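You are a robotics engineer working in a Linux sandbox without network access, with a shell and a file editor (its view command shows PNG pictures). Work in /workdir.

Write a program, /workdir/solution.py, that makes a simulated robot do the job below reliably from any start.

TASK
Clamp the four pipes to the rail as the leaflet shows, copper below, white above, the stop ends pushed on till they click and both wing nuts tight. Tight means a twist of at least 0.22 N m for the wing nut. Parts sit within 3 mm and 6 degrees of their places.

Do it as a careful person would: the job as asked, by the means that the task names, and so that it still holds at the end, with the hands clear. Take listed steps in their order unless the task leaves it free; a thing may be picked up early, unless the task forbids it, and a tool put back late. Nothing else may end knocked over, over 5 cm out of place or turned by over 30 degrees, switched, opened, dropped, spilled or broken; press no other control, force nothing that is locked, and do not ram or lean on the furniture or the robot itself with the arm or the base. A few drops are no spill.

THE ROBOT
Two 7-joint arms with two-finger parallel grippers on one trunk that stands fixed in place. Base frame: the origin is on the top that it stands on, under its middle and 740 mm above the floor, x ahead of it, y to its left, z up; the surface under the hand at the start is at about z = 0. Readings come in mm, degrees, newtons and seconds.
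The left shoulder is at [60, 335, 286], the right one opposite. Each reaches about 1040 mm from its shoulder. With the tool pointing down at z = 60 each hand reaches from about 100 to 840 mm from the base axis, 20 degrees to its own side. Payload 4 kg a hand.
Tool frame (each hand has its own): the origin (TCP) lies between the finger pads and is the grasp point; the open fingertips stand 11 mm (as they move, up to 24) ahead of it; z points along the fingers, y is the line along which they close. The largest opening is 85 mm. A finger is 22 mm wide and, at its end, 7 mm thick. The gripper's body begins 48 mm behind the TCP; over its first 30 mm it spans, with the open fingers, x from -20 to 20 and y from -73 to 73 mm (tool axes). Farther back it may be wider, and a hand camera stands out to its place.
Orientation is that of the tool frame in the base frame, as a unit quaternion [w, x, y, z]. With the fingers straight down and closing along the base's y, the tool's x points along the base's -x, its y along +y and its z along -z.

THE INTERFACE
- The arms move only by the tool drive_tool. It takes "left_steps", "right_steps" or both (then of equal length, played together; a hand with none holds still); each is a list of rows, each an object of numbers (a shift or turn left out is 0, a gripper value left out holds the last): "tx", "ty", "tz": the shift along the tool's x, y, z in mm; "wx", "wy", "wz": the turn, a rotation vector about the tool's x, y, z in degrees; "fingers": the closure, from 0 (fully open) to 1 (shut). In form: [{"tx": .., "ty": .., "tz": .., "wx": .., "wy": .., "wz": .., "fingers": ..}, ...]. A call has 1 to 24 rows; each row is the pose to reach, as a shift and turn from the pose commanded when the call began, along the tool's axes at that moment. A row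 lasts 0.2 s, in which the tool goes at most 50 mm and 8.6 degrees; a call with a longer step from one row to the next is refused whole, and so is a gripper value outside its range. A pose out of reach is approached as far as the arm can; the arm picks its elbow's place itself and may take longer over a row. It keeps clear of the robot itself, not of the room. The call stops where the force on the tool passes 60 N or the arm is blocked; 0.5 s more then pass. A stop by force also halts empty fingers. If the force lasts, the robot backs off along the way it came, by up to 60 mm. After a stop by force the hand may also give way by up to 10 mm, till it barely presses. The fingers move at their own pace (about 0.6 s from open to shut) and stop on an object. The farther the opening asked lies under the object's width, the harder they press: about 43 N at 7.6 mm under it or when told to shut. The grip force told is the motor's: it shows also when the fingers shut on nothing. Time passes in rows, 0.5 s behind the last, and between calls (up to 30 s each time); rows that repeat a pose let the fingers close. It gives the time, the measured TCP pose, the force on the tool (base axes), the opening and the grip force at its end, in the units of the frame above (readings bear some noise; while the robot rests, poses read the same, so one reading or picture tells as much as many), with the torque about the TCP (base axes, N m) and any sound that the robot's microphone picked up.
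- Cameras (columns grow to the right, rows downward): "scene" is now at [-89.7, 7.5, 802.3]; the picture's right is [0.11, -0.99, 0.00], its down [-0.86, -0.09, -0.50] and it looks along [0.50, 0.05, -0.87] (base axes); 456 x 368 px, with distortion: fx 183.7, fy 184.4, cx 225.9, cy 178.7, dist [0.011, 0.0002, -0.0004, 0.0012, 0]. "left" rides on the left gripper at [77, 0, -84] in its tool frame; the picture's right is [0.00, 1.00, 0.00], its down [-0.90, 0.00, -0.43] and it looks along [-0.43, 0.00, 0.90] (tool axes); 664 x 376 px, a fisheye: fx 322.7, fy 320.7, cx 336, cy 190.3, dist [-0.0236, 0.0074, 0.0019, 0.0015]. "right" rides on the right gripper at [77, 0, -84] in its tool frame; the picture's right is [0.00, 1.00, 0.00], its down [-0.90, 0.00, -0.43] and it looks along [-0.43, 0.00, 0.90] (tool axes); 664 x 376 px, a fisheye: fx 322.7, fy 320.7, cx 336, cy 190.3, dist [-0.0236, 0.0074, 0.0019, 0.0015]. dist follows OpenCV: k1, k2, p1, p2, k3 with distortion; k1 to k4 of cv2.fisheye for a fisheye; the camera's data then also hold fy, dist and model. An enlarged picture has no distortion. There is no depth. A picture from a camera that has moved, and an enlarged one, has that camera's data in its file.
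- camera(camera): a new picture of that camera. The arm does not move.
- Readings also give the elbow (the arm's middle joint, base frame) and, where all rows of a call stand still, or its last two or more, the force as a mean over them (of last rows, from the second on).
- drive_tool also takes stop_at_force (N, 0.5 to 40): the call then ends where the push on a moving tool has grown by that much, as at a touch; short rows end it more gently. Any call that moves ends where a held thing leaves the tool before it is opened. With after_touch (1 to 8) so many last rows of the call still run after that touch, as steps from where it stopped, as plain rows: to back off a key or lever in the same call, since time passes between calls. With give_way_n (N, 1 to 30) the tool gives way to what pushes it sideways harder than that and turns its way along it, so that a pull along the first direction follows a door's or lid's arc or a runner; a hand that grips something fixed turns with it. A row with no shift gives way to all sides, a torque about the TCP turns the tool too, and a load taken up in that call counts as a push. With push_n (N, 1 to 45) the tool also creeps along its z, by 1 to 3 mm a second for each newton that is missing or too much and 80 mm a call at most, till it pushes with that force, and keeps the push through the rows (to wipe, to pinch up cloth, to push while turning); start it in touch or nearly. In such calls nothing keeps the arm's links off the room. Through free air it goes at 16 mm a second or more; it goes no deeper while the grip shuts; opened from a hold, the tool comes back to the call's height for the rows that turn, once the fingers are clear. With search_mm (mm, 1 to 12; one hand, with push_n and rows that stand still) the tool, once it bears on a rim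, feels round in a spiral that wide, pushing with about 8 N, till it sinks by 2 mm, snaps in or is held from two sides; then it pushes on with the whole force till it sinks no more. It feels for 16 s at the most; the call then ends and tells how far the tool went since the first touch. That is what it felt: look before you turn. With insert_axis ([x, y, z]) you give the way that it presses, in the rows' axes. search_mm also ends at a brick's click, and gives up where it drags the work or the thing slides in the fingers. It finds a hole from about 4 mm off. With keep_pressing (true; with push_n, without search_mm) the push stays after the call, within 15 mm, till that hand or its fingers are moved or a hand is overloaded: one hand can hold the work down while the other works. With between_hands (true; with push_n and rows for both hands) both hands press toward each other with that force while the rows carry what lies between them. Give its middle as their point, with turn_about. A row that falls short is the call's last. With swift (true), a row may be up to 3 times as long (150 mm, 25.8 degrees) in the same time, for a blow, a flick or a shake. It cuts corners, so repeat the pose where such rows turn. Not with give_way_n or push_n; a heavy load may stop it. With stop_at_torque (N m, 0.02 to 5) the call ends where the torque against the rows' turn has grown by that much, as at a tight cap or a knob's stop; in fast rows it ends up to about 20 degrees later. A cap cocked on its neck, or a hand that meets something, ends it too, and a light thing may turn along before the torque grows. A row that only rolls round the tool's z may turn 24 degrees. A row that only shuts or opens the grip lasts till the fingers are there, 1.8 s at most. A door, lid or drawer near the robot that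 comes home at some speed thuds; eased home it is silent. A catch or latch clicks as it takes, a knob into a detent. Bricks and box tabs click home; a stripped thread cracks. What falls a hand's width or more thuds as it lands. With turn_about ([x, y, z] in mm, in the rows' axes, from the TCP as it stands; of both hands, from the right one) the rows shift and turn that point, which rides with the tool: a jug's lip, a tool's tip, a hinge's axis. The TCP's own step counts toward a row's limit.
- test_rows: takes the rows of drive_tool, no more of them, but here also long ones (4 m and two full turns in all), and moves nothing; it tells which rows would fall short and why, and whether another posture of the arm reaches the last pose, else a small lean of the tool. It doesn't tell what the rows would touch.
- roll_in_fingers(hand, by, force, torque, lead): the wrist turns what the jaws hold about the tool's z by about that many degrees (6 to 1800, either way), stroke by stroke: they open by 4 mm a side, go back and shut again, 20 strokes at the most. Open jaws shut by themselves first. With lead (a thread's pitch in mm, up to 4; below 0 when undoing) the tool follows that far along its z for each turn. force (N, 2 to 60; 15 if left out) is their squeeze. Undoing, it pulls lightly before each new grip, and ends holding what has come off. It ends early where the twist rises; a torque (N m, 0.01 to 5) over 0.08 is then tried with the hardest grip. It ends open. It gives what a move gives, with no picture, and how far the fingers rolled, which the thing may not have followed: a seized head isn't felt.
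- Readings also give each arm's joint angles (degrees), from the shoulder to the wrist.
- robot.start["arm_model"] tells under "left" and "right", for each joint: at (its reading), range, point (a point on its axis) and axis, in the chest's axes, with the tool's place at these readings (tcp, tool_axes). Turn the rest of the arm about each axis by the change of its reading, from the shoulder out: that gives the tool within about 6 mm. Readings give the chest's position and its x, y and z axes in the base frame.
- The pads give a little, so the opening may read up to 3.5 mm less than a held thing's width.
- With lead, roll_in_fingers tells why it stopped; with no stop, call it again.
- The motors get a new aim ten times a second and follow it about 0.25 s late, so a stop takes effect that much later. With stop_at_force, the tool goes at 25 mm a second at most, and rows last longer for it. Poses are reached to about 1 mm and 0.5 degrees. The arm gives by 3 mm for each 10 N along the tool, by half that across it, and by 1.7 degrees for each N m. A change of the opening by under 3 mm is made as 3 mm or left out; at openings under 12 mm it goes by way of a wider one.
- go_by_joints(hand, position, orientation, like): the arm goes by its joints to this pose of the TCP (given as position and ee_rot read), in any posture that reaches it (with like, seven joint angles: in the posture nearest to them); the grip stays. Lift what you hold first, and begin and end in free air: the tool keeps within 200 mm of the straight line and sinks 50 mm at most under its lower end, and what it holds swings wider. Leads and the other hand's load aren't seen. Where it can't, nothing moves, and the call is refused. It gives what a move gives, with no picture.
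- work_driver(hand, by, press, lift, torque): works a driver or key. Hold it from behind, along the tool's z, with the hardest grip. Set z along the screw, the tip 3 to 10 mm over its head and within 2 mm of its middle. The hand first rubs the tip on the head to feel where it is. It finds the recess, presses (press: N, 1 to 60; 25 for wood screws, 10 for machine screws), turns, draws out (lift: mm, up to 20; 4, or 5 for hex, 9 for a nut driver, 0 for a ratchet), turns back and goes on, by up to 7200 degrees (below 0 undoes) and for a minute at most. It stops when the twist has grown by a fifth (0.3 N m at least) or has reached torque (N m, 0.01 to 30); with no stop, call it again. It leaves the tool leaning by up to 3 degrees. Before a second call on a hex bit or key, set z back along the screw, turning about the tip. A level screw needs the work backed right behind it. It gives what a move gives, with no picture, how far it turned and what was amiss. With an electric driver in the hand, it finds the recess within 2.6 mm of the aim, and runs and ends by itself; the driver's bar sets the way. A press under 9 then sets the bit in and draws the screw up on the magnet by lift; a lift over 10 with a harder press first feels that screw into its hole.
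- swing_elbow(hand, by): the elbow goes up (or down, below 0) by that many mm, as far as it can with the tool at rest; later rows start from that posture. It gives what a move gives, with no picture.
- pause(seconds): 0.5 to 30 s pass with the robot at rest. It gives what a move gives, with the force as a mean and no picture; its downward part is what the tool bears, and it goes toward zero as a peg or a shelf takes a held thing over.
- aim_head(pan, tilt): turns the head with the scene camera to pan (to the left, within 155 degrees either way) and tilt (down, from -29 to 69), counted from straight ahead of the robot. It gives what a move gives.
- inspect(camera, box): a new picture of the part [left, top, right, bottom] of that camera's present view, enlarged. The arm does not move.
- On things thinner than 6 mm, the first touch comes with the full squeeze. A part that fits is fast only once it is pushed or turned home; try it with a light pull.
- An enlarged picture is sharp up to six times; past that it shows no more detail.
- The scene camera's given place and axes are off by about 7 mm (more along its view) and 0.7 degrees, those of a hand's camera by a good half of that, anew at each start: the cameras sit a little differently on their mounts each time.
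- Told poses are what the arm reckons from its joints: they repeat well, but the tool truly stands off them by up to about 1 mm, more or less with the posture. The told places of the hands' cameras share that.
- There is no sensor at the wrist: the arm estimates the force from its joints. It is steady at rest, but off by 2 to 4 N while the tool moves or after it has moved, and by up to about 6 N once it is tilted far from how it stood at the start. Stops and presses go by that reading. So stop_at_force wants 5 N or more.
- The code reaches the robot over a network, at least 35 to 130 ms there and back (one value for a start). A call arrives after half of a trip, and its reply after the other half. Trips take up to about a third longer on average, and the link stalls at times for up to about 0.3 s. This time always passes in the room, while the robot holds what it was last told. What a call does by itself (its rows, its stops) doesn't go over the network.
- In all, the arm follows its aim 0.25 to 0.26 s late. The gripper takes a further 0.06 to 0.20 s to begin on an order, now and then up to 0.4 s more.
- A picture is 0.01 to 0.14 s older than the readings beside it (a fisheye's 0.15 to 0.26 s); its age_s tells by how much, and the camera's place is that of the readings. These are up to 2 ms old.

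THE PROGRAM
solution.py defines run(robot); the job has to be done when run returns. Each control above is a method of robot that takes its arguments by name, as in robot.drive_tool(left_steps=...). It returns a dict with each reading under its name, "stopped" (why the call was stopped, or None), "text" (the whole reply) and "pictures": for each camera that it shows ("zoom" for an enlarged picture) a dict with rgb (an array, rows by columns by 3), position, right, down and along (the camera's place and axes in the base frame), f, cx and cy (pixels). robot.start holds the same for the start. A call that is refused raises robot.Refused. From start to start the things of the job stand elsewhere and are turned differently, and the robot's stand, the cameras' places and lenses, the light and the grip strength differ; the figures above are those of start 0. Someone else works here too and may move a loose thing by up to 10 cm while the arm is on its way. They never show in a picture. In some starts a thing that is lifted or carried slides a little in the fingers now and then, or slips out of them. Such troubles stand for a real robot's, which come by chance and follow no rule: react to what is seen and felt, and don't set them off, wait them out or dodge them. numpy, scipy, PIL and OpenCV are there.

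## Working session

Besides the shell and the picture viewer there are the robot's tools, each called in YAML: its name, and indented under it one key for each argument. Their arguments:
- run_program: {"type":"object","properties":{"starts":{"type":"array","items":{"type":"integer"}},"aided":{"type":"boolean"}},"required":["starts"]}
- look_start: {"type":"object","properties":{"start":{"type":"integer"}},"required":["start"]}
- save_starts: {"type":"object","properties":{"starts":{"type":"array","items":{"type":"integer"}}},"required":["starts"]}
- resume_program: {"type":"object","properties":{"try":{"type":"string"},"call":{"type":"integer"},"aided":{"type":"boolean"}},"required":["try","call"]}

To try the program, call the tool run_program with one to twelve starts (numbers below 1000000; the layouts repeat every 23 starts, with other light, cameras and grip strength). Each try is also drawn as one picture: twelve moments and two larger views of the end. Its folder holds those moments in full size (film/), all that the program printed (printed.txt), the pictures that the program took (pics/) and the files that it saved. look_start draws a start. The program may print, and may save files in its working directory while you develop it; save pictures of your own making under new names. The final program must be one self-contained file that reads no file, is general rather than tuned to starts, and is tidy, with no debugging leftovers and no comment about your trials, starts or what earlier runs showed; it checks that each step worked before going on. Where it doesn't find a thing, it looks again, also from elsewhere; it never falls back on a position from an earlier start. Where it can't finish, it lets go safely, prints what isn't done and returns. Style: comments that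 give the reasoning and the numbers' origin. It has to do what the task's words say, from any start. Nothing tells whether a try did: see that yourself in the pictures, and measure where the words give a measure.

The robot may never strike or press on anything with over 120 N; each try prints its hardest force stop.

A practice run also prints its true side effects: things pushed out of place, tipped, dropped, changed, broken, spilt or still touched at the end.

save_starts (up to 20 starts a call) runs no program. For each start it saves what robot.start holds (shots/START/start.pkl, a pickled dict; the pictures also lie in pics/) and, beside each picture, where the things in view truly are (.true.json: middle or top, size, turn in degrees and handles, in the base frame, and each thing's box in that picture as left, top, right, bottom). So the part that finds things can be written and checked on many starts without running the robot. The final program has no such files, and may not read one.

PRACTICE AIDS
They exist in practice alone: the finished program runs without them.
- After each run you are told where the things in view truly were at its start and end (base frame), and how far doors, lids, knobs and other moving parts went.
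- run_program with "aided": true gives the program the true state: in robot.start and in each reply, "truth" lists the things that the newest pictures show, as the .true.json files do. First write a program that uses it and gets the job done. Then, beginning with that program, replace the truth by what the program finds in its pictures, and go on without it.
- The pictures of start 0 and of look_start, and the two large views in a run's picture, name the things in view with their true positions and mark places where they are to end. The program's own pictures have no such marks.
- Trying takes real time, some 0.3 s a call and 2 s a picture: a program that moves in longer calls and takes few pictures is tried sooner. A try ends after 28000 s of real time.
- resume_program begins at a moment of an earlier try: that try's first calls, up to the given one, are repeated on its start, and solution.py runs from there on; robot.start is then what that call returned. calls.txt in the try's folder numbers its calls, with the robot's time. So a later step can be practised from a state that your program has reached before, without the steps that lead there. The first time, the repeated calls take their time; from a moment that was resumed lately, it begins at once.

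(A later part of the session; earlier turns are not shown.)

View /workdir/nutg.png

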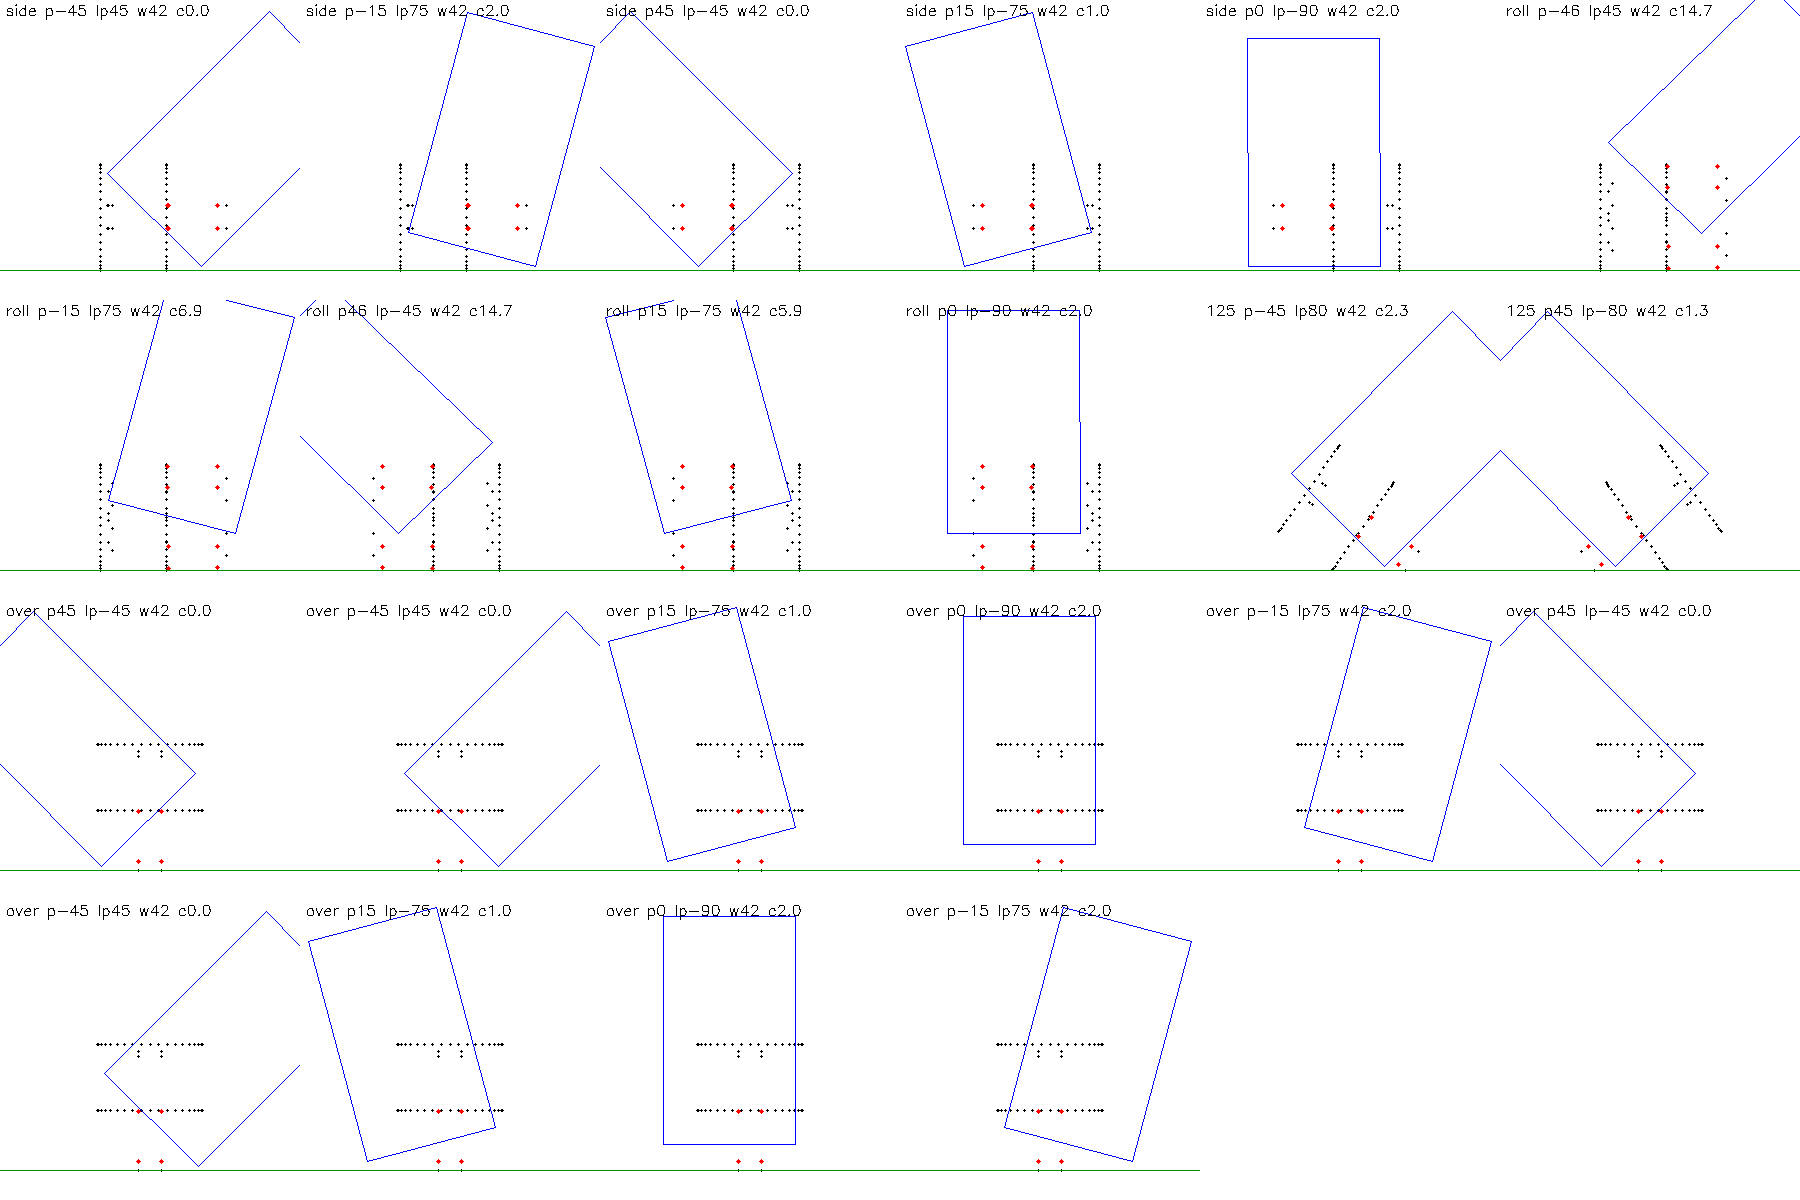

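run_program:
  starts: [53,54,67,42,63,6,15]

```text
start 53: the program ran to its end; ended at 1495 s after 892 calls; force stops 0; side effects: none; picture: runs/043_start53/film.png
truly, at the start (base frame, mm): green clamp half middle [310.0, -248.0, 10.0], turned -161.0 degrees; black middle clamp middle [240.0, -35.0, 22.0], turned 81.0 degrees; green clamp half middle [121.0, -2.0, 10.0], turned 157.0 degrees; clamp cover plate middle [262.0, 182.0, 16.0], turned 166.0 degrees; green clamp half middle [329.0, 96.0, 10.0], turned -68.0 degrees; black middle clamp middle [-26.0, 102.0, 22.0], turned -34.0 degrees; green clamp half middle [93.0, 83.0, 10.0], turned 126.0 degrees; clamp cover plate middle [196.0, 199.0, 16.0], turned 166.0 degrees; copper pipe length middle [629.0, -273.0, 25.0], turned 137.0 degrees; copper pipe length middle [672.0, -314.0, 25.0], turned 137.0 degrees; white pipe length middle [716.0, -355.0, 25.0], turned 137.0 degrees; white pipe length middle [759.0, -397.0, 25.0], turned 137.0 degrees; wing nut middle [463.0, -69.0, 9.0], turned -63.0 degrees; wing nut middle [180.0, -124.0, 9.0], turned -86.0 degrees; pipe stop end middle [485.0, -322.0, 14.0], turned -37.0 degrees; pipe stop end middle [568.0, -219.0, 14.0], turned -84.0 degrees
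truly, at the end (base frame, mm): green clamp half middle [358.0, -88.0, 32.0], turned -45.0 degrees; black middle clamp middle [478.0, -209.0, 64.0], turned -45.0 degrees; green clamp half middle [357.0, -88.0, 96.0], turned 134.0 degrees; clamp cover plate middle [477.0, -209.0, 108.0], turned 135.0 degrees; green clamp half middle [478.0, -209.0, 32.0], turned -45.0 degrees; black middle clamp middle [357.0, -88.0, 64.0], turned -45.0 degrees; green clamp half middle [477.0, -209.0, 96.0], turned 135.0 degrees; clamp cover plate middle [358.0, -88.0, 108.0], turned 133.0 degrees; copper pipe length middle [435.0, -130.0, 42.0], turned 45.0 degrees; copper pipe length middle [400.0, -166.0, 42.0], turned 45.0 degrees; white pipe length middle [435.0, -130.0, 86.0], turned 45.0 degrees; white pipe length middle [399.0, -166.0, 86.0], turned 45.0 degrees; wing nut middle [357.0, -88.0, 121.0], turned 47.0 degrees; wing nut middle [477.0, -209.0, 121.0], turned 37.0 degrees; pipe stop end middle [306.0, -72.0, 42.0], turned 45.0 degrees; pipe stop end middle [342.0, -37.0, 42.0], turned 44.0 degrees
 1.5 0.7] [-0.31  0.24 -0.13]
[759 1254s]   stroke 109.12 124.9 1.1 0.43 17 [ 0.8  0.1 -0.1] [ 0.07  0.16 -0.32]
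[760 1255s]      105.12 [ 0.07 -0.12  0.33] -0.04
[761 1256s]      101.12 [0.21 0.09 0.3 ] -0.04
[762 1257s]      97.12 [-0.04  0.46  0.69] -0.04
SAVED 17 call 764 cpu 134 wall 1424
[768 1269s] examine wing nut 0.9 [ -2.28  -1.11   0.52   4.24 125.24 125.18]
[768 1269s] pick right wing nut 21.22 [472.07 -65.54  25.69] [-153.74   30.  ] 52 False
[773 1284s]   short -0.23 [ 1.9 -2.4 -0.5]
[776 1288s] set down 4.15 [440.    70.     8.82] [-180.     30.02]
[779 1293s] in hand wing nut 0.98 [-0.68 -0.34 -1.16  0.   -0.11 -0.  ] 42
[782 1300s]   short 0.23 [ 1.4 -1.2  1. ]
[788 1309s] examine wing nut 0.92 [  3.07  -0.    -0.73   0.     0.46 -17.43]
[788 1309s] pick right wing nut 9.15 [434.76  63.42  27.56] [0.48 0.  ] 52 False
[793 1319s]   short -0.73 [ 0.6 -0.2  1.3]
[796 1322s] set down 2.22 [405.  140.    8.3] [-30. -60.]
[800 1330s] in hand wing nut 0.97 [ 0.1  -0.25 -0.4  -0.   -1.4   0.  ] 42
[802 1335s]   short -0.22 [-0.6 -2.9  1. ]
[807 1342s] examine wing nut 0.94 [-1.77  7.56  0.    0.    0.    0.77]
[807 1342s] pick right wing nut 2.16 [412.11 136.87  27.18] [-126.2    0. ] 38 True
[811 1349s]   short 0.12 [ 1.6 -1.  -1.4]
[817 1355s] in hand wing nut 0.96 [ 0.33 -0.41 -0.94 -0.   -0.63  0.  ] 18
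[821 1362s]   touch [0. 0.] -0.94 144.3 [ 1.2 -0.9  3.7]
[824 1369s]   pull 143.7 143.7 [-0.7  0.7 -9.5] [-0.01  0.07  0.03]
[830 1380s]   stroke 0.0 82.1 5.7 6.32 18 [-2.  -7.3  0.8] [-0.08  0.2   0.08]
[835 1390s]   stroke 0.0 83.0 5.9 5.76 18 [-1.7 -4.6  0. ] [0.06 0.15 0.14]
[840 1400s]   stroke 0.0 94.7 5.2 5.19 18 [-1.7 -1.9  0.7] [-0.31  0.41 -0.04]
[846 1411s]   stroke 0.0 108.6 4.5 4.57 18 [-2.4 -3.2  0.5] [0.17 0.24 0.06]
[852 1422s]   stroke 0.0 108.9 4.0 3.94 18 [-3.2 -1.5  1.7] [-0.02  0.32 -0.14]
[858 1433s]   stroke 0.0 108.9 3.1 3.32 18 [-3.1 -2.7 -0.9] [-0.25  0.09 -0.02]
[864 1444s]   stroke 0.0 108.7 2.5 2.69 18 [-1.7 -3.3 -0.4] [-0.21  0.13  0.06]
[870 1455s]   stroke 0.0 108.8 1.7 2.07 18 [-2.  -4.5  0.2] [-0.16  0.2  -0.02]
[876 1466s]   stroke 0.0 109.3 1.6 1.44 18 [-2.9 -2.9 -1.8] [ 0.07  0.32 -0.11]
[882 1479s]   stroke 0.0 52.2 0.6 0.82 17 [ 0.3 -5.1  1.5] [ 0.08  0.08 -0.15]
[887 1489s]   stroke 93.73 114.0 -0.0 0.55 17 [ 2.4  0.6 -0.2] [ 0.01  0.4  -0.31]
[888 1490s]      89.73 [-0.11  0.5   0.2 ] -0.01
[889 1491s]      85.73 [-0.07  0.27  0.42] -0.01
[890 1492s]      81.73 [-0.1  -0.01  0.53] -0.01
[892 1495s] DONE

start 54: the program ran to its end; ended at 1428 s after 872 calls; force stops 0; side effects: none; picture: runs/043_start54/film.png
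truly, at the start (base frame, mm): green clamp half middle [187.0, 349.0, 10.0], turned -64.0 degrees; black middle clamp middle [374.0, -298.0, 22.0], turned 157.0 degrees; green clamp half middle [181.0, -82.0, 10.0], turned 147.0 degrees; clamp cover plate middle [307.0, 149.0, 16.0], turned 112.0 degrees; green clamp half middle [117.0, 204.0, 10.0], turned -47.0 degrees; black middle clamp middle [320.0, 15.0, 22.0], turned -83.0 degrees; green clamp half middle [161.0, 9.0, 10.0], turned 121.0 degrees; clamp cover plate middle [282.0, 212.0, 16.0], turned 112.0 degrees; copper pipe length middle [685.0, -233.0, 25.0], turned 110.0 degrees; copper pipe length middle [706.0, -289.0, 25.0], turned 110.0 degrees; white pipe length middle [727.0, -346.0, 25.0], turned 110.0 degrees; white pipe length middle [748.0, -402.0, 25.0], turned 110.0 degrees; wing nut middle [541.0, -23.0, 9.0], turned 84.0 degrees; wing nut middle [500.0, -117.0, 9.0], turned -65.0 degrees; pipe stop end middle [566.0, -174.0, 14.0], turned -49.0 degrees; pipe stop end middle [513.0, -252.0, 14.0], turned -143.0 degrees
truly, at the end (base frame, mm): green clamp half middle [357.0, -88.0, 32.0], turned -45.0 degrees; black middle clamp middle [357.0, -88.0, 64.0], turned 135.0 degrees; green clamp half middle [477.0, -209.0, 96.0], turned 135.0 degrees; clamp cover plate middle [478.0, -209.0, 108.0], turned 135.0 degrees; green clamp half middle [478.0, -209.0, 32.0], turned 135.0 degrees; black middle clamp middle [477.0, -209.0, 64.0], turned -45.0 degrees; green clamp half middle [357.0, -88.0, 96.0], turned 134.0 degrees; clamp cover plate middle [357.0, -88.0, 108.0], turned -46.0 degrees; copper pipe length middle [435.0, -131.0, 42.0], turned 45.0 degrees; copper pipe length middle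 [399.0, -166.0, 42.0], turned 45.0 degrees; white pipe length middle [435.0, -131.0, 86.0], turned 45.0 degrees; white pipe length middle [399.0, -166.0, 86.0], turned 45.0 degrees; wing nut middle [357.0, -88.0, 121.0], turned -91.0 degrees; wing nut middle [477.0, -209.0, 121.0], turned 4.0 degrees; pipe stop end middle [306.0, -72.0, 86.0], turned -135.0 degrees; pipe stop end middle [341.0, -37.0, 42.0], turned -135.0 degrees
.04 -0.1 ]
[729 1179s]   stroke 0.0 99.5 2.2 2.92 18 [-0.3 -3.2 -0.9] [-0.2  -0.06 -0.1 ]
[735 1189s]   stroke 0.0 99.8 1.8 2.29 18 [ 0.2 -4.8  0.3] [0.08 0.07 0.04]
[741 1199s]   stroke 0.0 99.7 1.2 1.67 18 [ 0.5 -5.1 -0.8] [ 0.09 -0.01 -0.16]
[747 1211s]   stroke 0.0 42.3 1.3 1.04 18 [ 1.2 -0.8  0.8] [ 0.27  0.08 -0.13]
[752 1222s]   stroke 0.0 34.5 0.2 0.45 18 [-1.5 -0.3 -0.2] [-0.14 -0.26 -0.17]
[758 1233s]   stroke 70.78 90.4 -0.2 0.09 17 [-0.2 -0.6  1.7] [-0.07 -0.05  0.09]
[759 1234s]      66.78 [-0.12  0.17  0.62] -0.06
[760 1235s]      62.78 [ 0.   -0.42  0.65] -0.06
SAVED 17 call 762 cpu 175 wall 1470
[766 1242s] examine wing nut 0.91 [-0.22 -0.01 -1.59  0.09 -1.44  4.18]
[766 1242s] pick right wing nut 7.4 [548.54 -23.95  25.17] [-185.83   15.  ] 52 False
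[771 1250s]   short -0.18 [-0.5 -1.2  0.3]
[774 1254s] set down 2.61 [510.   35.    8.3] [-240.  -60.]
[777 1261s] in hand wing nut 0.93 [-0.93 -0.16 -0.52 -0.   -0.27  0.  ] 42
[779 1266s]   short 0.58 [ 0.6 -2.4  2.5]
[784 1272s] examine wing nut 0.89 [   0.7     2.88   -0.     -0.     -0.   -179.3 ]
[784 1272s] pick right wing nut 2.15 [509.16  37.85  27.18] [-149.1    0. ] 38 True
[788 1279s]   short -0.28 [ 0.3 -1.2  0.3]
[794 1284s] in hand wing nut 0.9 [-0.74 -0.19 -0.64  0.   -0.82 -0.  ] 18
[798 1291s]   touch [0. 0.] 0.76 144.2 [-0.5 -0.5 -0.6]
[801 1298s]   pull 143.3 143.3 [-5.9 -6.7 -9.7] [-0.09  0.12 -0.12]
[808 1309s]   stroke 0.0 108.7 5.4 4.58 17 [-4.5 -7.2  0. ] [-0.26 -0.11 -0.01]
[814 1320s]   stroke 0.0 108.4 4.1 3.95 17 [-5.4 -8.8 -1. ] [ 0.03 -0.12 -0.01]
[820 1331s]   stroke 0.0 108.7 3.8 3.33 17 [-2.3 -7.   0.6] [-0.05  0.18  0.08]
[826 1342s]   stroke 0.0 108.4 3.2 2.7 16 [-3.7 -6.7  0.4] [-0.1  -0.04 -0.01]
[832 1352s]   stroke 0.0 109.0 2.4 2.08 17 [-4.5 -6.7 -0.2] [-0.09  0.06 -0.05]
[838 1363s]   stroke 0.0 109.0 2.2 1.45 17 [-5.  -6.9  1.1] [-0.02 -0.16  0.02]
[844 1376s]   stroke 0.0 51.3 1.5 0.83 17 [-2.9 -5.2  1.1] [-0.03 -0.21 -0.08]
[849 1387s]   stroke 0.0 30.9 0.8 0.29 17 [-1.9 -5.6  1.9] [ 0.03 -0.13 -0.08]
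[855 1400s]   stroke 0.0 32.3 -0.2 -0.31 17 [-1.  -4.4  1.4] [-0.34  0.03 -0.04]
[861 1413s]   stroke 0.0 31.7 -0.8 -0.93 17 [-4.3 -2.7 -1.1] [-0.15 -0.11  0.02]
[866 1422s]   stroke 131.76 150.6 -0.9 -1.1 17 [-0.7 -0.7 -0.4] [ 0.03  0.   -0.12]
[867 1423s]      127.76 [0.22 0.06 0.54] -0.01
[868 1424s]      123.76 [-0.17 -0.03  0.29] -0.01
[869 1425s]      119.76 [0.3  0.01 0.52] -0.01
[870 1426s]      115.76 [ 0.17 -0.13  0.6 ] -0.01
[872 1428s] DONE

start 67: the program ran to its end; ended at 1543 s after 872 calls; force stops 0; side effects: none; picture: runs/043_start67/film.png
truly, at the start (base frame, mm): green clamp half middle [587.0, -90.0, 10.0], turned -143.0 degrees; black middle clamp middle [442.0, 116.0, 22.0], turned 35.0 degrees; green clamp half middle [134.0, 70.0, 10.0], turned 122.0 degrees; clamp cover plate middle [264.0, 167.0, 16.0], turned 106.0 degrees; green clamp half middle [223.0, 315.0, 10.0], turned -47.0 degrees; black middle clamp middle [214.0, 43.0, 22.0], turned 139.0 degrees; green clamp half middle [71.0, 171.0, 10.0], turned 134.0 degrees; clamp cover plate middle [245.0, 233.0, 16.0], turned 106.0 degrees; copper pipe length middle [619.0, -226.0, 25.0], turned 135.0 degrees; copper pipe length middle [661.0, -268.0, 25.0], turned 135.0 degrees; white pipe length middle [704.0, -311.0, 25.0], turned 135.0 degrees; white pipe length middle [746.0, -354.0, 25.0], turned 135.0 degrees; wing nut middle [406.0, 44.0, 9.0], turned -19.0 degrees; wing nut middle [301.0, 10.0, 9.0], turned -95.0 degrees; pipe stop end middle [539.0, 0.0, 14.0], turned -70.0 degrees; pipe stop end middle [364.0, 82.0, 14.0], turned 136.0 degrees
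truly, at the end (base frame, mm): green clamp half middle [478.0, -138.0, 32.0], turned 135.0 degrees; black middle clamp middle [478.0, -138.0, 64.0], turned -45.0 degrees; green clamp half middle [478.0, -137.0, 96.0], turned 135.0 degrees; clamp cover plate middle [478.0, -138.0, 108.0], turned 136.0 degrees; green clamp half middle [358.0, -18.0, 32.0], turned -45.0 degrees; black middle clamp middle [357.0, -17.0, 64.0], turned 135.0 degrees; green clamp half middle [357.0, -17.0, 96.0], turned -45.0 degrees; clamp cover plate middle [357.0, -17.0, 108.0], turned -46.0 degrees; copper pipe length middle [435.0, -60.0, 42.0], turned 45.0 degrees; copper pipe length middle [399.0, -95.0, 42.0], turned 45.0 degrees; white pipe length middle [435.0, -60.0, 86.0], turned 45.0 degrees; white pipe length middle [400.0, -95.0, 86.0], turned 45.0 degrees; wing nut middle [477.0, -138.0, 121.0], turned -122.0 degrees; wing nut middle [357.0, -18.0, 121.0], turned -14.0 degrees; pipe stop end middle [342.0, 34.0, 42.0], turned 45.0 degrees; pipe stop end middle [306.0, -2.0, 86.0], turned -134.0 degrees
 0.5 0.61 16 [ 1.6 -3.1  0.9] [-0.19  0.45  0.  ]
[723 1256s]   stroke 0.0 29.2 -0.3 -0.0 16 [ 1.1 -4.5  1.3] [ 0.01  0.3  -0.04]
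[729 1270s]   stroke 0.0 23.9 -0.7 -0.62 17 [ 1.4 -3.1  2. ] [0.07 0.3  0.26]
[735 1284s]   stroke 0.0 22.6 -1.5 -1.24 17 [-0.3 -3.7  2.1] [0.06 0.28 0.09]
[741 1297s]   stroke 0.0 23.8 -2.3 -1.86 17 [ 0.  -1.9  3.5] [-0.02  0.18  0.09]
[746 1308s]   stroke 128.54 144.1 -1.8 -2.04 17 [ 0.4 -0.3 -0.5] [ 0.04  0.21 -0.2 ]
[747 1309s]      124.54 [-0.17 -0.03  0.4 ] 0.05
[748 1310s]      120.54 [-0.21  0.06  0.24] 0.05
[749 1311s]      116.54 [-0.19 -0.13  0.51] 0.05
[750 1312s]      112.54 [ 0.   -0.19  0.58] 0.05
SAVED 17 call 752 cpu 178 wall 1548
[756 1322s] examine wing nut 0.94 [  6.3   -0.     2.98   0.    -0.18 -17.53]
[762 1336s] examine wing nut 0.93 [ 0.47  0.15 -1.28 -0.    0.01 -0.22]
[762 1336s] pick left wing nut 10.67 [ 394.68 -272.29   27.64] [-90.17   0.  ] 52 False
[768 1347s]   short -0.62 [ 0.4 -1.1  0.5]
[771 1350s] set down 4.6 [ 300.  -210.     8.3] [-180.  -60.]
[777 1363s] in hand wing nut 0.89 [ 0.1   0.24  0.33  0.   -1.12 -0.  ] 42
[779 1368s]   short -1.14 [-2.4  0.7  1.4]
[785 1379s] examine wing nut 0.9 [-1.99  7.92 -0.   -0.   -0.    2.55]
[785 1379s] pick left wing nut 2.24 [ 291.89 -210.99   27.18] [85.45  0.  ] 38 True
[789 1386s]   short 0.22 [ 1.7 -0.9 -0.2]
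[795 1392s] in hand wing nut 0.91 [ 0.16  0.05 -0.16 -0.    1.17  0.  ] 18
[800 1403s]   touch [0. 0.] -0.46 144.6 [-0.5 -1.6  3.1]
[803 1410s]   pull 143.6 143.6 [ 2.5 -1.6 -6.9] [0.16 0.34 0.05]
[809 1421s]   stroke 0.0 42.5 6.0 5.95 18 [-1.2 -2.1 -0.9] [0.39 0.22 0.03]
[815 1432s]   stroke 0.0 55.3 4.4 5.33 18 [ 2.2 -3.1 -1.1] [ 0.5   0.45 -0.04]
[821 1444s]   stroke 0.0 59.7 4.0 4.71 18 [-0.1 -1.7  0.4] [ 0.34 -0.02 -0.12]
[827 1455s]   stroke 0.0 59.1 3.5 4.08 18 [ 1.  -2.2  0.5] [0.24 0.08 0.07]
[833 1466s]   stroke 0.0 58.9 3.1 3.46 18 [ 0.5 -1.4 -0.1] [0.28 0.22 0.04]
[839 1478s]   stroke 0.0 60.8 2.6 2.83 18 [ 0.5 -1.2  1.1] [0.36 0.03 0.08]
[845 1489s]   stroke 0.0 60.2 1.8 2.21 18 [ 0.9 -1.   0.4] [0.21 0.26 0.17]
[851 1501s]   stroke 0.0 58.9 1.1 1.58 18 [ 1.  -1.1 -0.5] [ 0.35  0.23 -0.03]
[857 1514s]   stroke 0.0 29.4 0.6 0.96 18 [ 1.3 -2.8  0.8] [ 0.47  0.27 -0.08]
[863 1527s]   stroke 0.0 24.0 0.0 0.33 18 [ 0.9 -1.3  0.4] [0.04 0.13 0.26]
[868 1538s]   stroke 118.13 134.3 0.1 0.12 17 [ 1.1 -1.  -0.5] [0.21 0.22 0.08]
[869 1539s]      114.13 [0.1  0.31 0.81] 0.01
[870 1540s]      110.13 [0.15 0.35 0.87] 0.01
[872 1543s] DONE

start 42: the program ran to its end; ended at 1511 s after 882 calls; force stops 0; side effects: none; picture: runs/043_start42/film.png
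truly, at the start (base frame, mm): green clamp half middle [394.0, 121.0, 10.0], turned -62.0 degrees; black middle clamp middle [248.0, -176.0, 22.0], turned 160.0 degrees; green clamp half middle [173.0, -83.0, 10.0], turned 127.0 degrees; clamp cover plate middle [267.0, 205.0, 16.0], turned 128.0 degrees; green clamp half middle [228.0, 70.0, 10.0], turned -28.0 degrees; black middle clamp middle [319.0, 28.0, 22.0], turned 138.0 degrees; green clamp half middle [112.0, 198.0, 10.0], turned 120.0 degrees; clamp cover plate middle [225.0, 258.0, 16.0], turned 128.0 degrees; copper pipe length middle [613.0, -307.0, 25.0], turned 142.0 degrees; copper pipe length middle [660.0, -344.0, 25.0], turned 142.0 degrees; white pipe length middle [707.0, -381.0, 25.0], turned 142.0 degrees; white pipe length middle [754.0, -419.0, 25.0], turned 142.0 degrees; wing nut middle [587.0, -69.0, 9.0], turned 86.0 degrees; wing nut middle [467.0, -80.0, 9.0], turned 1.0 degrees; pipe stop end middle [359.0, -258.0, 14.0], turned 122.0 degrees; pipe stop end middle [639.0, -124.0, 14.0], turned -38.0 degrees
truly, at the end (base frame, mm): green clamp half middle [478.0, -208.0, 32.0], turned -45.0 degrees; black middle clamp middle [357.0, -88.0, 64.0], turned 135.0 degrees; green clamp half middle [478.0, -209.0, 96.0], turned 135.0 degrees; clamp cover plate middle [477.0, -209.0, 108.0], turned 135.0 degrees; green clamp half middle [358.0, -88.0, 32.0], turned -45.0 degrees; black middle clamp middle [477.0, -208.0, 64.0], turned 135.0 degrees; green clamp half middle [357.0, -88.0, 96.0], turned 135.0 degrees; clamp cover plate middle [357.0, -88.0, 108.0], turned 135.0 degrees; copper pipe length middle [435.0, -130.0, 42.0], turned 45.0 degrees; copper pipe length middle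 [399.0, -165.0, 42.0], turned 45.0 degrees; white pipe length middle [435.0, -130.0, 86.0], turned 45.0 degrees; white pipe length middle [401.0, -166.0, 86.0], turned 45.0 degrees; wing nut middle [357.0, -88.0, 121.0], turned -112.0 degrees; wing nut middle [477.0, -209.0, 121.0], turned 23.0 degrees; pipe stop end middle [306.0, -72.0, 41.0], turned -132.0 degrees; pipe stop end middle [342.0, -37.0, 86.0], turned -136.0 degrees
18 -0.32  0.28]
[730 1237s]   stroke 0.0 98.7 5.0 4.54 18 [-1.7 -1.1  0.9] [ 0.07 -0.27  0.15]
[736 1248s]   stroke 0.0 99.1 3.9 3.92 18 [-0.2  1.4  0.3] [ 0.44 -0.36  0.39]
[742 1258s]   stroke 0.0 99.8 3.7 3.29 18 [-1.4  2.1  0.2] [ 0.12 -0.55  0.29]
[748 1268s]   stroke 0.0 99.6 3.0 2.67 18 [-0.9  1.7 -1.2] [ 0.26 -0.38  0.25]
[754 1280s]   stroke 0.0 100.3 2.3 2.04 17 [-1.7 -0.9 -0.4] [ 0.27 -0.37  0.12]
[760 1291s]   stroke 0.0 100.3 1.9 1.42 16 [-1.6 -1.5 -0.2] [ 0.39 -0.39  0.23]
[766 1304s]   stroke 0.0 41.6 0.8 0.79 16 [-0.9  0.  -0.2] [ 0.06 -0.37  0.28]
[771 1314s]   stroke 89.95 108.9 0.5 0.51 17 [-1.2  0.9  0.3] [-0.03 -0.29  0.44]
[772 1314s]      85.95 [ 0.26 -0.41  1.  ] 0.23
SAVED 17 call 774 cpu 148 wall 1488
[778 1322s] examine wing nut 0.95 [-1.77 -0.05 -0.64 -0.01  0.49  2.13]
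[778 1322s] pick right wing nut 7.42 [595.16 -70.15  25.19] [-184.01   15.  ] 52 False
[783 1331s]   short -0.8 [-0.6 -0.2 -0.6]
[786 1335s] set down 2.73 [580.  -35.    8.3] [-240.  -60.]
[789 1343s] in hand wing nut 0.9 [-1.49 -0.3   0.24 -0.   -1.04  0.  ] 42
[791 1348s]   short 0.6 [-0.1 -0.6  2.1]
[796 1355s] examine wing nut 0.96 [ 0.17  2.84 -0.   -0.    0.   -0.73]
[796 1355s] pick right wing nut 2.24 [578.72 -32.46  27.18] [-150.52    0.  ] 38 True
[800 1362s]   short 0.12 [-0.7 -0.1  2.3]
[806 1368s] in hand wing nut 0.9 [ 0.12 -0.42 -0.08 -0.   -0.71 -0.  ] 18
[810 1376s]   touch [0. 0.] -0.43 144.7 [-0.4  0.5  4.1]
[813 1383s]   pull 143.9 143.9 [-1.3  0.7 -9.5] [ 0.06 -0.39  0.44]
[820 1394s]   stroke 0.0 105.0 6.3 6.08 18 [-1.4 -4.7  0.3] [ 0.06 -0.16  0.49]
[826 1406s]   stroke 0.0 105.2 5.9 5.45 18 [-2.4 -4.5  1. ] [-0.21 -0.24  0.1 ]
[832 1417s]   stroke 0.0 105.2 4.8 4.83 18 [ 0.2 -7.3 -0.3] [ 0.17 -0.21  0.27]
[838 1428s]   stroke 0.0 105.4 4.5 4.2 18 [-2.  -6.5  1.5] [ 0.22 -0.27  0.22]
[844 1438s]   stroke 0.0 105.9 4.1 3.58 18 [-3.  -1.2  0.2] [ 0.01 -0.25  0.18]
[850 1449s]   stroke 0.0 105.5 3.4 2.95 18 [-1.5 -6.1 -0.6] [0.22 0.12 0.3 ]
[856 1460s]   stroke 0.0 105.6 2.6 2.33 18 [-0.9 -6.7  0.3] [ 0.27 -0.25  0.28]
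[862 1471s]   stroke 0.0 105.6 2.1 1.7 18 [-1.6 -5.8  0.9] [ 0.08 -0.28  0.22]
[868 1485s]   stroke 0.0 48.1 1.0 1.08 17 [-1.2 -3.3  1.5] [ 0.14 -0.18  0.39]
[873 1496s]   stroke 0.0 30.4 0.6 0.56 17 [-4.8 -0.4  2.2] [ 0.15 -0.27  0.53]
[878 1506s]   stroke 99.78 119.5 0.2 0.31 17 [-2.8  2.7  0.1] [-0.12 -0.34  0.51]
[879 1507s]      95.78 [-0.21 -0.23  0.89] 0.25
[880 1508s]      91.78 [ 0.17 -0.34  0.87] 0.25
[882 1510s] DONE

start 63: the program ran to its end; ended at 1378 s after 838 calls; force stops 0; side effects: none; picture: runs/043_start63/film.png
truly, at the start (base frame, mm): green clamp half middle [315.0, 52.0, 10.0], turned 148.0 degrees; black middle clamp middle [197.0, -88.0, 22.0], turned -179.0 degrees; green clamp half middle [151.0, -13.0, 10.0], turned 121.0 degrees; clamp cover plate middle [304.0, 223.0, 16.0], turned 140.0 degrees; green clamp half middle [477.0, 6.0, 10.0], turned -151.0 degrees; black middle clamp middle [384.0, 113.0, 22.0], turned -144.0 degrees; green clamp half middle [114.0, 146.0, 10.0], turned 111.0 degrees; clamp cover plate middle [252.0, 267.0, 16.0], turned 140.0 degrees; copper pipe length middle [597.0, -317.0, 25.0], turned 146.0 degrees; copper pipe length middle [646.0, -351.0, 25.0], turned 146.0 degrees; white pipe length middle [696.0, -384.0, 25.0], turned 146.0 degrees; white pipe length middle [746.0, -417.0, 25.0], turned 146.0 degrees; wing nut middle [618.0, -65.0, 9.0], turned -62.0 degrees; wing nut middle [279.0, -181.0, 9.0], turned -24.0 degrees; pipe stop end middle [678.0, -90.0, 14.0], turned 70.0 degrees; pipe stop end middle [590.0, -199.0, 14.0], turned 170.0 degrees
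truly, at the end (base frame, mm): green clamp half middle [357.0, -88.0, 32.0], turned 135.0 degrees; black middle clamp middle [357.0, -88.0, 64.0], turned 135.0 degrees; green clamp half middle [477.0, -209.0, 96.0], turned -45.0 degrees; clamp cover plate middle [477.0, -208.0, 108.0], turned 135.0 degrees; green clamp half middle [478.0, -208.0, 32.0], turned -45.0 degrees; black middle clamp middle [478.0, -209.0, 64.0], turned 135.0 degrees; green clamp half middle [358.0, -88.0, 96.0], turned 135.0 degrees; clamp cover plate middle [358.0, -88.0, 108.0], turned 134.0 degrees; copper pipe length middle [435.0, -130.0, 42.0], turned 45.0 degrees; copper pipe length middle [400.0, -166.0, 42.0], turned 45.0 degrees; white pipe length middle [435.0, -130.0, 86.0], turned 45.0 degrees; white pipe length middle [400.0, -166.0, 86.0], turned 45.0 degrees; wing nut middle [477.0, -209.0, 121.0], turned 58.0 degrees; wing nut middle [357.0, -88.0, 121.0], turned 161.0 degrees; pipe stop end middle [306.0, -73.0, 42.0], turned -135.0 degrees; pipe stop end middle [307.0, -73.0, 86.0], turned -136.0 degrees
5 -0.08]
[698 1133s]   stroke 0.0 43.6 1.3 1.12 17 [-2.4 -3.3  0.5] [0.17 0.11 0.04]
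[703 1145s]   stroke 0.0 30.4 1.0 0.58 17 [-1.3 -3.5  1.8] [ 0.3  -0.07 -0.07]
[709 1158s]   stroke 0.0 27.1 0.6 -0.02 17 [ 1.6 -4.1 -0.1] [ 0.09  0.25 -0.06]
[714 1167s]   stroke 133.98 149.4 0.1 -0.18 17 [ 1.5 -0.2 -0.7] [ 0.12  0.39 -0.18]
[715 1168s]      129.98 [0.09 0.22 0.35] -0.02
[716 1169s]      125.98 [0.29 0.04 0.17] -0.02
[717 1170s]      121.98 [0.07 0.1  0.24] -0.02
[718 1171s]      117.98 [0.17 0.32 0.32] -0.02
[719 1172s]      113.98 [0.02 0.19 0.59] -0.02
SAVED 17 call 721 cpu 129 wall 1381
[728 1191s] examine wing nut 0.97 [-1.94  0.06  1.31 -0.11 -3.89  0.7 ]
[728 1191s] pick left wing nut 7.87 [ 275.77 -186.98   25.67] [65.53 15.  ] 52 False
[733 1200s]   short -0.07 [-0.3  2.3  1.8]
[736 1203s] set down 3.6 [510.   35.    8.3] [ 60. -60.]
[740 1210s] in hand wing nut 0.93 [-0.99  0.41  0.54 -0.   -0.91  0.  ] 42
[742 1216s]   short -0.53 [-2.4  0.3  2.3]
[748 1225s] examine wing nut 0.97 [ -0.84   3.75  -0.    -0.01   0.   179.43]
[748 1225s] pick left wing nut 2.2 [511.09  38.69  27.18] [-209.66    0.  ] 38 True
[752 1232s]   short -0.08 [-0.9 -0.8  2. ]
[758 1239s] in hand wing nut 0.94 [-0.48  0.31 -0.46  0.   -0.13 -0.  ] 18
[763 1249s]   touch [0. 0.] -0.52 144.1 [-0.1 -0.1  3.7]
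[766 1255s]   pull 143.3 143.3 [ 1.  -0.9 -6.9] [0.3  0.21 0.17]
[772 1265s]   stroke 0.0 87.4 5.6 6.13 18 [-4.   0.8  1.4] [-0.06  0.03  0.06]
[778 1276s]   stroke 0.0 90.7 5.1 5.51 18 [-2.3 -1.5 -0.3] [ 0.2  -0.12  0.09]
[784 1286s]   stroke 0.0 91.3 4.3 4.89 18 [-1.1 -0.4  0.5] [ 0.01 -0.01  0.14]
[790 1296s]   stroke 0.0 91.4 4.0 4.27 18 [-0.1  1.4  0.4] [0.17 0.01 0.09]
[796 1306s]   stroke 0.0 91.6 3.2 3.64 18 [-3.  -1.4  0.2] [ 0.19 -0.04 -0.01]
[802 1316s]   stroke 0.0 91.8 2.7 3.02 18 [-0.6 -0.3  1.6] [0.06 0.15 0.11]
[808 1326s]   stroke 0.0 92.0 2.5 2.39 18 [-2.   1.2  1.2] [-0.06 -0.28 -0.03]
[814 1336s]   stroke 0.0 91.6 1.3 1.77 18 [-2.  -0.5  0.5] [-0.03 -0.03  0.09]
[820 1349s]   stroke 0.0 35.0 1.2 1.14 18 [-0.6  0.9  2.3] [-0.06 -0.16  0.05]
[826 1362s]   stroke 0.0 24.0 0.5 0.54 18 [-1.5 -2.3  0.8] [ 0.68 -0.17  0.1 ]
[831 1370s]   stroke 144.55 157.6 -0.2 0.42 16 [-0.5 -0.9  1.9] [ 0.33 -0.12 -0.03]
[832 1372s]      140.55 [0.13 0.09 0.36] 0.06
[833 1372s]      136.55 [ 0.01 -0.13  0.28] 0.06
[834 1373s]      132.55 [0.   0.26 0.42] 0.06
[835 1374s]      128.55 [-0.01  0.23  0.55] 0.06
[836 1375s]      124.55 [-0.06 -0.32  0.54] 0.06
[838 1378s] DONE

start 6: the program ran to its end; ended at 1659 s after 1007 calls; force stops 0; side effects: ps nut0 on the floor; picture: runs/043_start6/film.png
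truly, at the start (base frame, mm): green clamp half middle [30.0, 174.0, 10.0], turned -47.0 degrees; black middle clamp middle [263.0, 28.0, 22.0], turned -143.0 degrees; green clamp half middle [131.0, -40.0, 10.0], turned 151.0 degrees; clamp cover plate middle [292.0, 123.0, 16.0], turned 105.0 degrees; green clamp half middle [420.0, 61.0, 10.0], turned -47.0 degrees; black middle clamp middle [342.0, -245.0, 22.0], turned -113.0 degrees; green clamp half middle [135.0, 80.0, 10.0], turned 135.0 degrees; clamp cover plate middle [274.0, 189.0, 16.0], turned 105.0 degrees; copper pipe length middle [577.0, -300.0, 25.0], turned 135.0 degrees; copper pipe length middle [620.0, -343.0, 25.0], turned 135.0 degrees; white pipe length middle [662.0, -385.0, 25.0], turned 135.0 degrees; white pipe length middle [704.0, -428.0, 25.0], turned 135.0 degrees; wing nut middle [426.0, 153.0, 9.0], turned -45.0 degrees; wing nut middle [325.0, 51.0, 9.0], turned 102.0 degrees; pipe stop end middle [388.0, -320.0, 14.0], turned 57.0 degrees; pipe stop end middle [314.0, -46.0, 14.0], turned 114.0 degrees
truly, at the end (base frame, mm): green clamp half middle [30.0, 174.0, 10.0], turned -47.0 degrees; black middle clamp middle [263.0, 28.0, 22.0], turned -143.0 degrees; green clamp half middle [131.0, -40.0, 10.0], turned 151.0 degrees; clamp cover plate middle [292.0, 123.0, 16.0], turned 105.0 degrees; green clamp half middle [420.0, 61.0, 10.0], turned -47.0 degrees; black middle clamp middle [343.0, -246.0, 22.0], turned -113.0 degrees; green clamp half middle [135.0, 80.0, 10.0], turned 135.0 degrees; clamp cover plate middle [274.0, 189.0, 16.0], turned 105.0 degrees; copper pipe length middle [577.0, -300.0, 25.0], turned 135.0 degrees; copper pipe length middle [620.0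, -343.0, 25.0], turned 135.0 degrees; white pipe length middle [662.0, -385.0, 25.0], turned 135.0 degrees; white pipe length middle [704.0, -428.0, 25.0], turned 135.0 degrees; wing nut middle [286.0, -222.0, 11.0], turned 65.0 degrees; pipe stop end middle [388.0, -320.0, 14.0], turned 57.0 degrees; pipe stop end middle [314.0, -46.0, 14.0], turned 114.0 degrees; pipe stop end middle [595.0, -79.0, 14.0], turned 109.0 degrees
 nut 0.97 [-0.22  0.04 -0.84  0.   -3.13 -0.  ] 42
[784 1289s]   short 0.13 [-1.5 -0.7  0.5]
[790 1298s] examine wing nut 0.95 [ 0.38  0.15  5.96 32.86 -1.44  0.48]
[790 1298s] pick left wing nut 18.28 [ 200.36 -177.65   23.2 ] [-211.49    0.  ] 52 False
[795 1312s]   short -0.63 [ 0.1 -0.8 -0.5]
[798 1315s] set down 5.64 [ 195.   -175.      8.91] [ 30.   -32.86]
[801 1322s] in hand wing nut 0.9 [ 1.09 -0.3  -3.12  0.   -0.33 -0.  ] 42
[803 1327s]   short 0.07 [ 2.  -0.6  1.7]
[808 1332s] examine wing nut 0.85 [ 0.36  0.17  6.48 32.86  2.56 -0.86]
[808 1332s] pick left wing nut 18.28 [ 189.56 -178.56   23.2 ] [-147.34    0.  ] 52 False
[814 1350s]   short -0.53 [ 1.4 -0.5  0.6]
[817 1354s] set down 6.14 [ 195.   -175.      8.91] [-30.    32.86]
[821 1365s] in hand wing nut 0.96 [ 0.14 -0.1  -0.64 -0.   -4.01  0.  ] 42
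[823 1370s]   short -0.09 [-0.8 -0.1  0.3]
[829 1379s] examine wing nut 0.96 [-0.18  0.12  5.08 32.86 -0.05  0.02]
[829 1379s] pick left wing nut 18.28 [ 199.31 -177.7    23.2 ] [-210.05    0.  ] 52 False
[834 1393s]   short -0.93 [ 0.5 -0.1 -1. ]
[837 1397s] set down 5.64 [ 195.   -175.      8.91] [ 30.   -32.86]
[840 1403s] in hand wing nut 0.87 [ 1.73 -0.28 -3.39  0.    0.5  -0.  ] 42
[842 1408s]   short -0.08 [2.6 0.4 1.5]
[847 1413s] examine wing nut 0.88 [-0.11  0.19  7.12 32.86  0.39 -0.13]
[847 1413s] pick left wing nut 18.28 [ 188.77 -178.47   23.2 ] [-149.59    0.  ] 52 False
[853 1432s]   short -0.83 [2.6 1.4 0.7]
[856 1436s] set down 6.15 [ 195.   -175.      8.91] [-30.    32.86]
   !! 858 drive_tool thud stopped in row 17 (left hand): the held thing left the tool; the commanded pose is now the measured one
[858 1442s] SETBACK the wing nut slipped out of the left hand
[869 1456s] examine wing nut 0.91 [   0.73    0.68    0.      0.     -0.   -178.3 ]
[869 1456s] pick left wing nut 0.28 [493.56 -18.03  27.18] [25.97  0.  ] 38 True
[874 1468s]   short 0.31 [0.9 1.3 2.4]
[877 1471s] GOT 19
[881 1479s] INJECT drop wing nut [510.12   0.24  50.95]
[883 1481s] SETBACK injected drop of wing nut
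[894 1495s] examine wing nut 0.96 [-0.03 -0.95 -0.    0.   -0.   -0.58]
[894 1495s] pick left wing nut 0.27 [528.64   7.13  27.18] [-171.25    0.  ] 38 True
[898 1502s]   short 0.72 [1.1 0.3 1.4]
[901 1506s] GOT 20
[904 1510s] INJECT drop wing nut [510.28  -0.3   74.26]
   !! 905 drive_tool thud None
   !! 906 drive_tool thud, thud, thud None
[906 1512s] SETBACK injected drop of wing nut
[924 1537s] stray wing nut []
[1007 1659s] stray wing nut []

start 15: the program crashed; ended at 3603 s after 2370 calls; force stops 0; side effects: ps nut0 on the floor; ps nut1 on the floor; picture: runs/043_start15/film.png
truly, at the start (base frame, mm): green clamp half middle [351.0, -195.0, 10.0], turned 143.0 degrees; black middle clamp middle [286.0, 317.0, 22.0], turned -11.0 degrees; green clamp half middle [132.0, 113.0, 10.0], turned 124.0 degrees; clamp cover plate middle [222.0, 217.0, 16.0], turned 130.0 degrees; green clamp half middle [293.0, 83.0, 10.0], turned -148.0 degrees; black middle clamp middle [184.0, 5.0, 22.0], turned 157.0 degrees; green clamp half middle [74.0, 180.0, 10.0], turned 149.0 degrees; clamp cover plate middle [178.0, 269.0, 16.0], turned 130.0 degrees; copper pipe length middle [636.0, -188.0, 25.0], turned 123.0 degrees; copper pipe length middle [669.0, -238.0, 25.0], turned 123.0 degrees; white pipe length middle [702.0, -289.0, 25.0], turned 123.0 degrees; white pipe length middle [735.0, -339.0, 25.0], turned 123.0 degrees; wing nut middle [496.0, 49.0, 9.0], turned -80.0 degrees; wing nut middle [533.0, -11.0, 9.0], turned -128.0 degrees; pipe stop end middle [610.0, -6.0, 14.0], turned 10.0 degrees; pipe stop end middle [437.0, 108.0, 14.0], turned 66.0 degrees
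truly, at the end (base frame, mm): green clamp half middle [351.0, -195.0, 10.0], turned 143.0 degrees; black middle clamp middle [286.0, 317.0, 22.0], turned -11.0 degrees; green clamp half middle [132.0, 113.0, 10.0], turned 124.0 degrees; clamp cover plate middle [222.0, 217.0, 16.0], turned 130.0 degrees; green clamp half middle [293.0, 83.0, 10.0], turned -148.0 degrees; black middle clamp middle [184.0, 5.0, 22.0], turned 157.0 degrees; green clamp half middle [74.0, 180.0, 10.0], turned 149.0 degrees; clamp cover plate middle [178.0, 269.0, 16.0], turned 130.0 degrees; copper pipe length middle [636.0, -188.0, 25.0], turned 123.0 degrees; copper pipe length middle [669.0, -238.0, 25.0], turned 123.0 degrees; white pipe length middle [702.0, -289.0, 25.0], turned 123.0 degrees; white pipe length middle [735.0, -339.0, 25.0], turned 123.0 degrees; wing nut middle [640.0, 161.0, -732.0], turned 41.0 degrees; pipe stop end middle [610.0, -6.0, 14.0], turned 10.0 degrees; pipe stop end middle [437.0, 108.0, 14.0], turned 66.0 degrees; pipe stop end middle [362.0, 118.0, 14.0], turned -31.0 degrees
 stray wing nut []
[1307 1993s] stray wing nut []
[1389 2114s] stray wing nut []
[1400 2132s] stray wing nut []
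[1486 2270s] stray wing nut []
[1496 2288s] stray wing nut []
[1579 2404s] stray wing nut []
[1589 2420s] stray wing nut []
[1675 2555s] stray wing nut []
[1685 2572s] stray wing nut []
[1768 2691s] stray wing nut []
[1778 2707s] stray wing nut []
[1864 2842s] stray wing nut []
[1874 2858s] stray wing nut []
[1957 2980s] stray wing nut []
[1967 2997s] stray wing nut []
[2053 3136s] stray wing nut []
[2063 3153s] stray wing nut []
[2146 3273s] stray wing nut []
[2156 3289s] stray wing nut []
[2239 3411s] stray wing nut []
[2249 3428s] stray wing nut []
[2331 3544s] stray wing nut []
[2342 3564s] stray wing nut []
Traceback (most recent call last):
  File "solution.py", line 2309, in run
    if "debug" in globals(): return debug(robot)
                                    ~~~~~^^^^^^^
  File "solution.py", line 2346, in debug
    plan=job.fetch(NUT,STEPS[17][1],job.arms); arm=plan.arm; log('GOT',n)
  File "solution.py", line 1798, in fetch
    self.recover(kind)
    ~~~~~~~~~~~~^^^^^^
  File "solution.py", line 1740, in recover
    self.search([FIRST_LOOKS] + MORE_LOOKS, [kind])
    ~~~~~~~~~~~^^^^^^^^^^^^^^^^^^^^^^^^^^^^^^^^^^^^
  File "solution.py", line 1683, in search
    for arm, picture in self.tour(looks):
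                        ~~~~~~~~~^^^^^^^
  File "solution.py", line 1648, in tour
    self.travel(arm, tool_pose((x, arm.sign * y, z), arm.sign * yaw, pitch))
    ~~~~~~~~~~~^^^^^^^^^^^^^^^^^^^^^^^^^^^^^^^^^^^^^^^^^^^^^^^^^^^^^^^^^^^^^
  File "solution.py", line 1625, in travel
    arm.move(self.route(arm, goal, then, opening), opening)
    ~~~~~~~~^^^^^^^^^^^^^^^^^^^^^^^^^^^^^^^^^^^^^^^^^^^^^^^
  File "solution.py", line 1113, in move
    reply = self.drive(path, opening)
  File "solution.py", line 1084, in drive
    reply = self.call("drive_tool", **{f"{self.side}_steps": rows}, **options)
  File "solution.py", line 1045, in call
    reply = getattr(self.robot, control)(**arguments)
  File "solution.py", line 2285, in f
    if out.get('time_s',0)>s.start['time_s']+LIMIT: raise Hopeless('TEST TIME LIMIT')
                                                    ^^^^^^^^^^^^^^^^^^^^^^^^^^^^^^^^^
<run_path>.Hopeless: TEST TIME LIMIT
```

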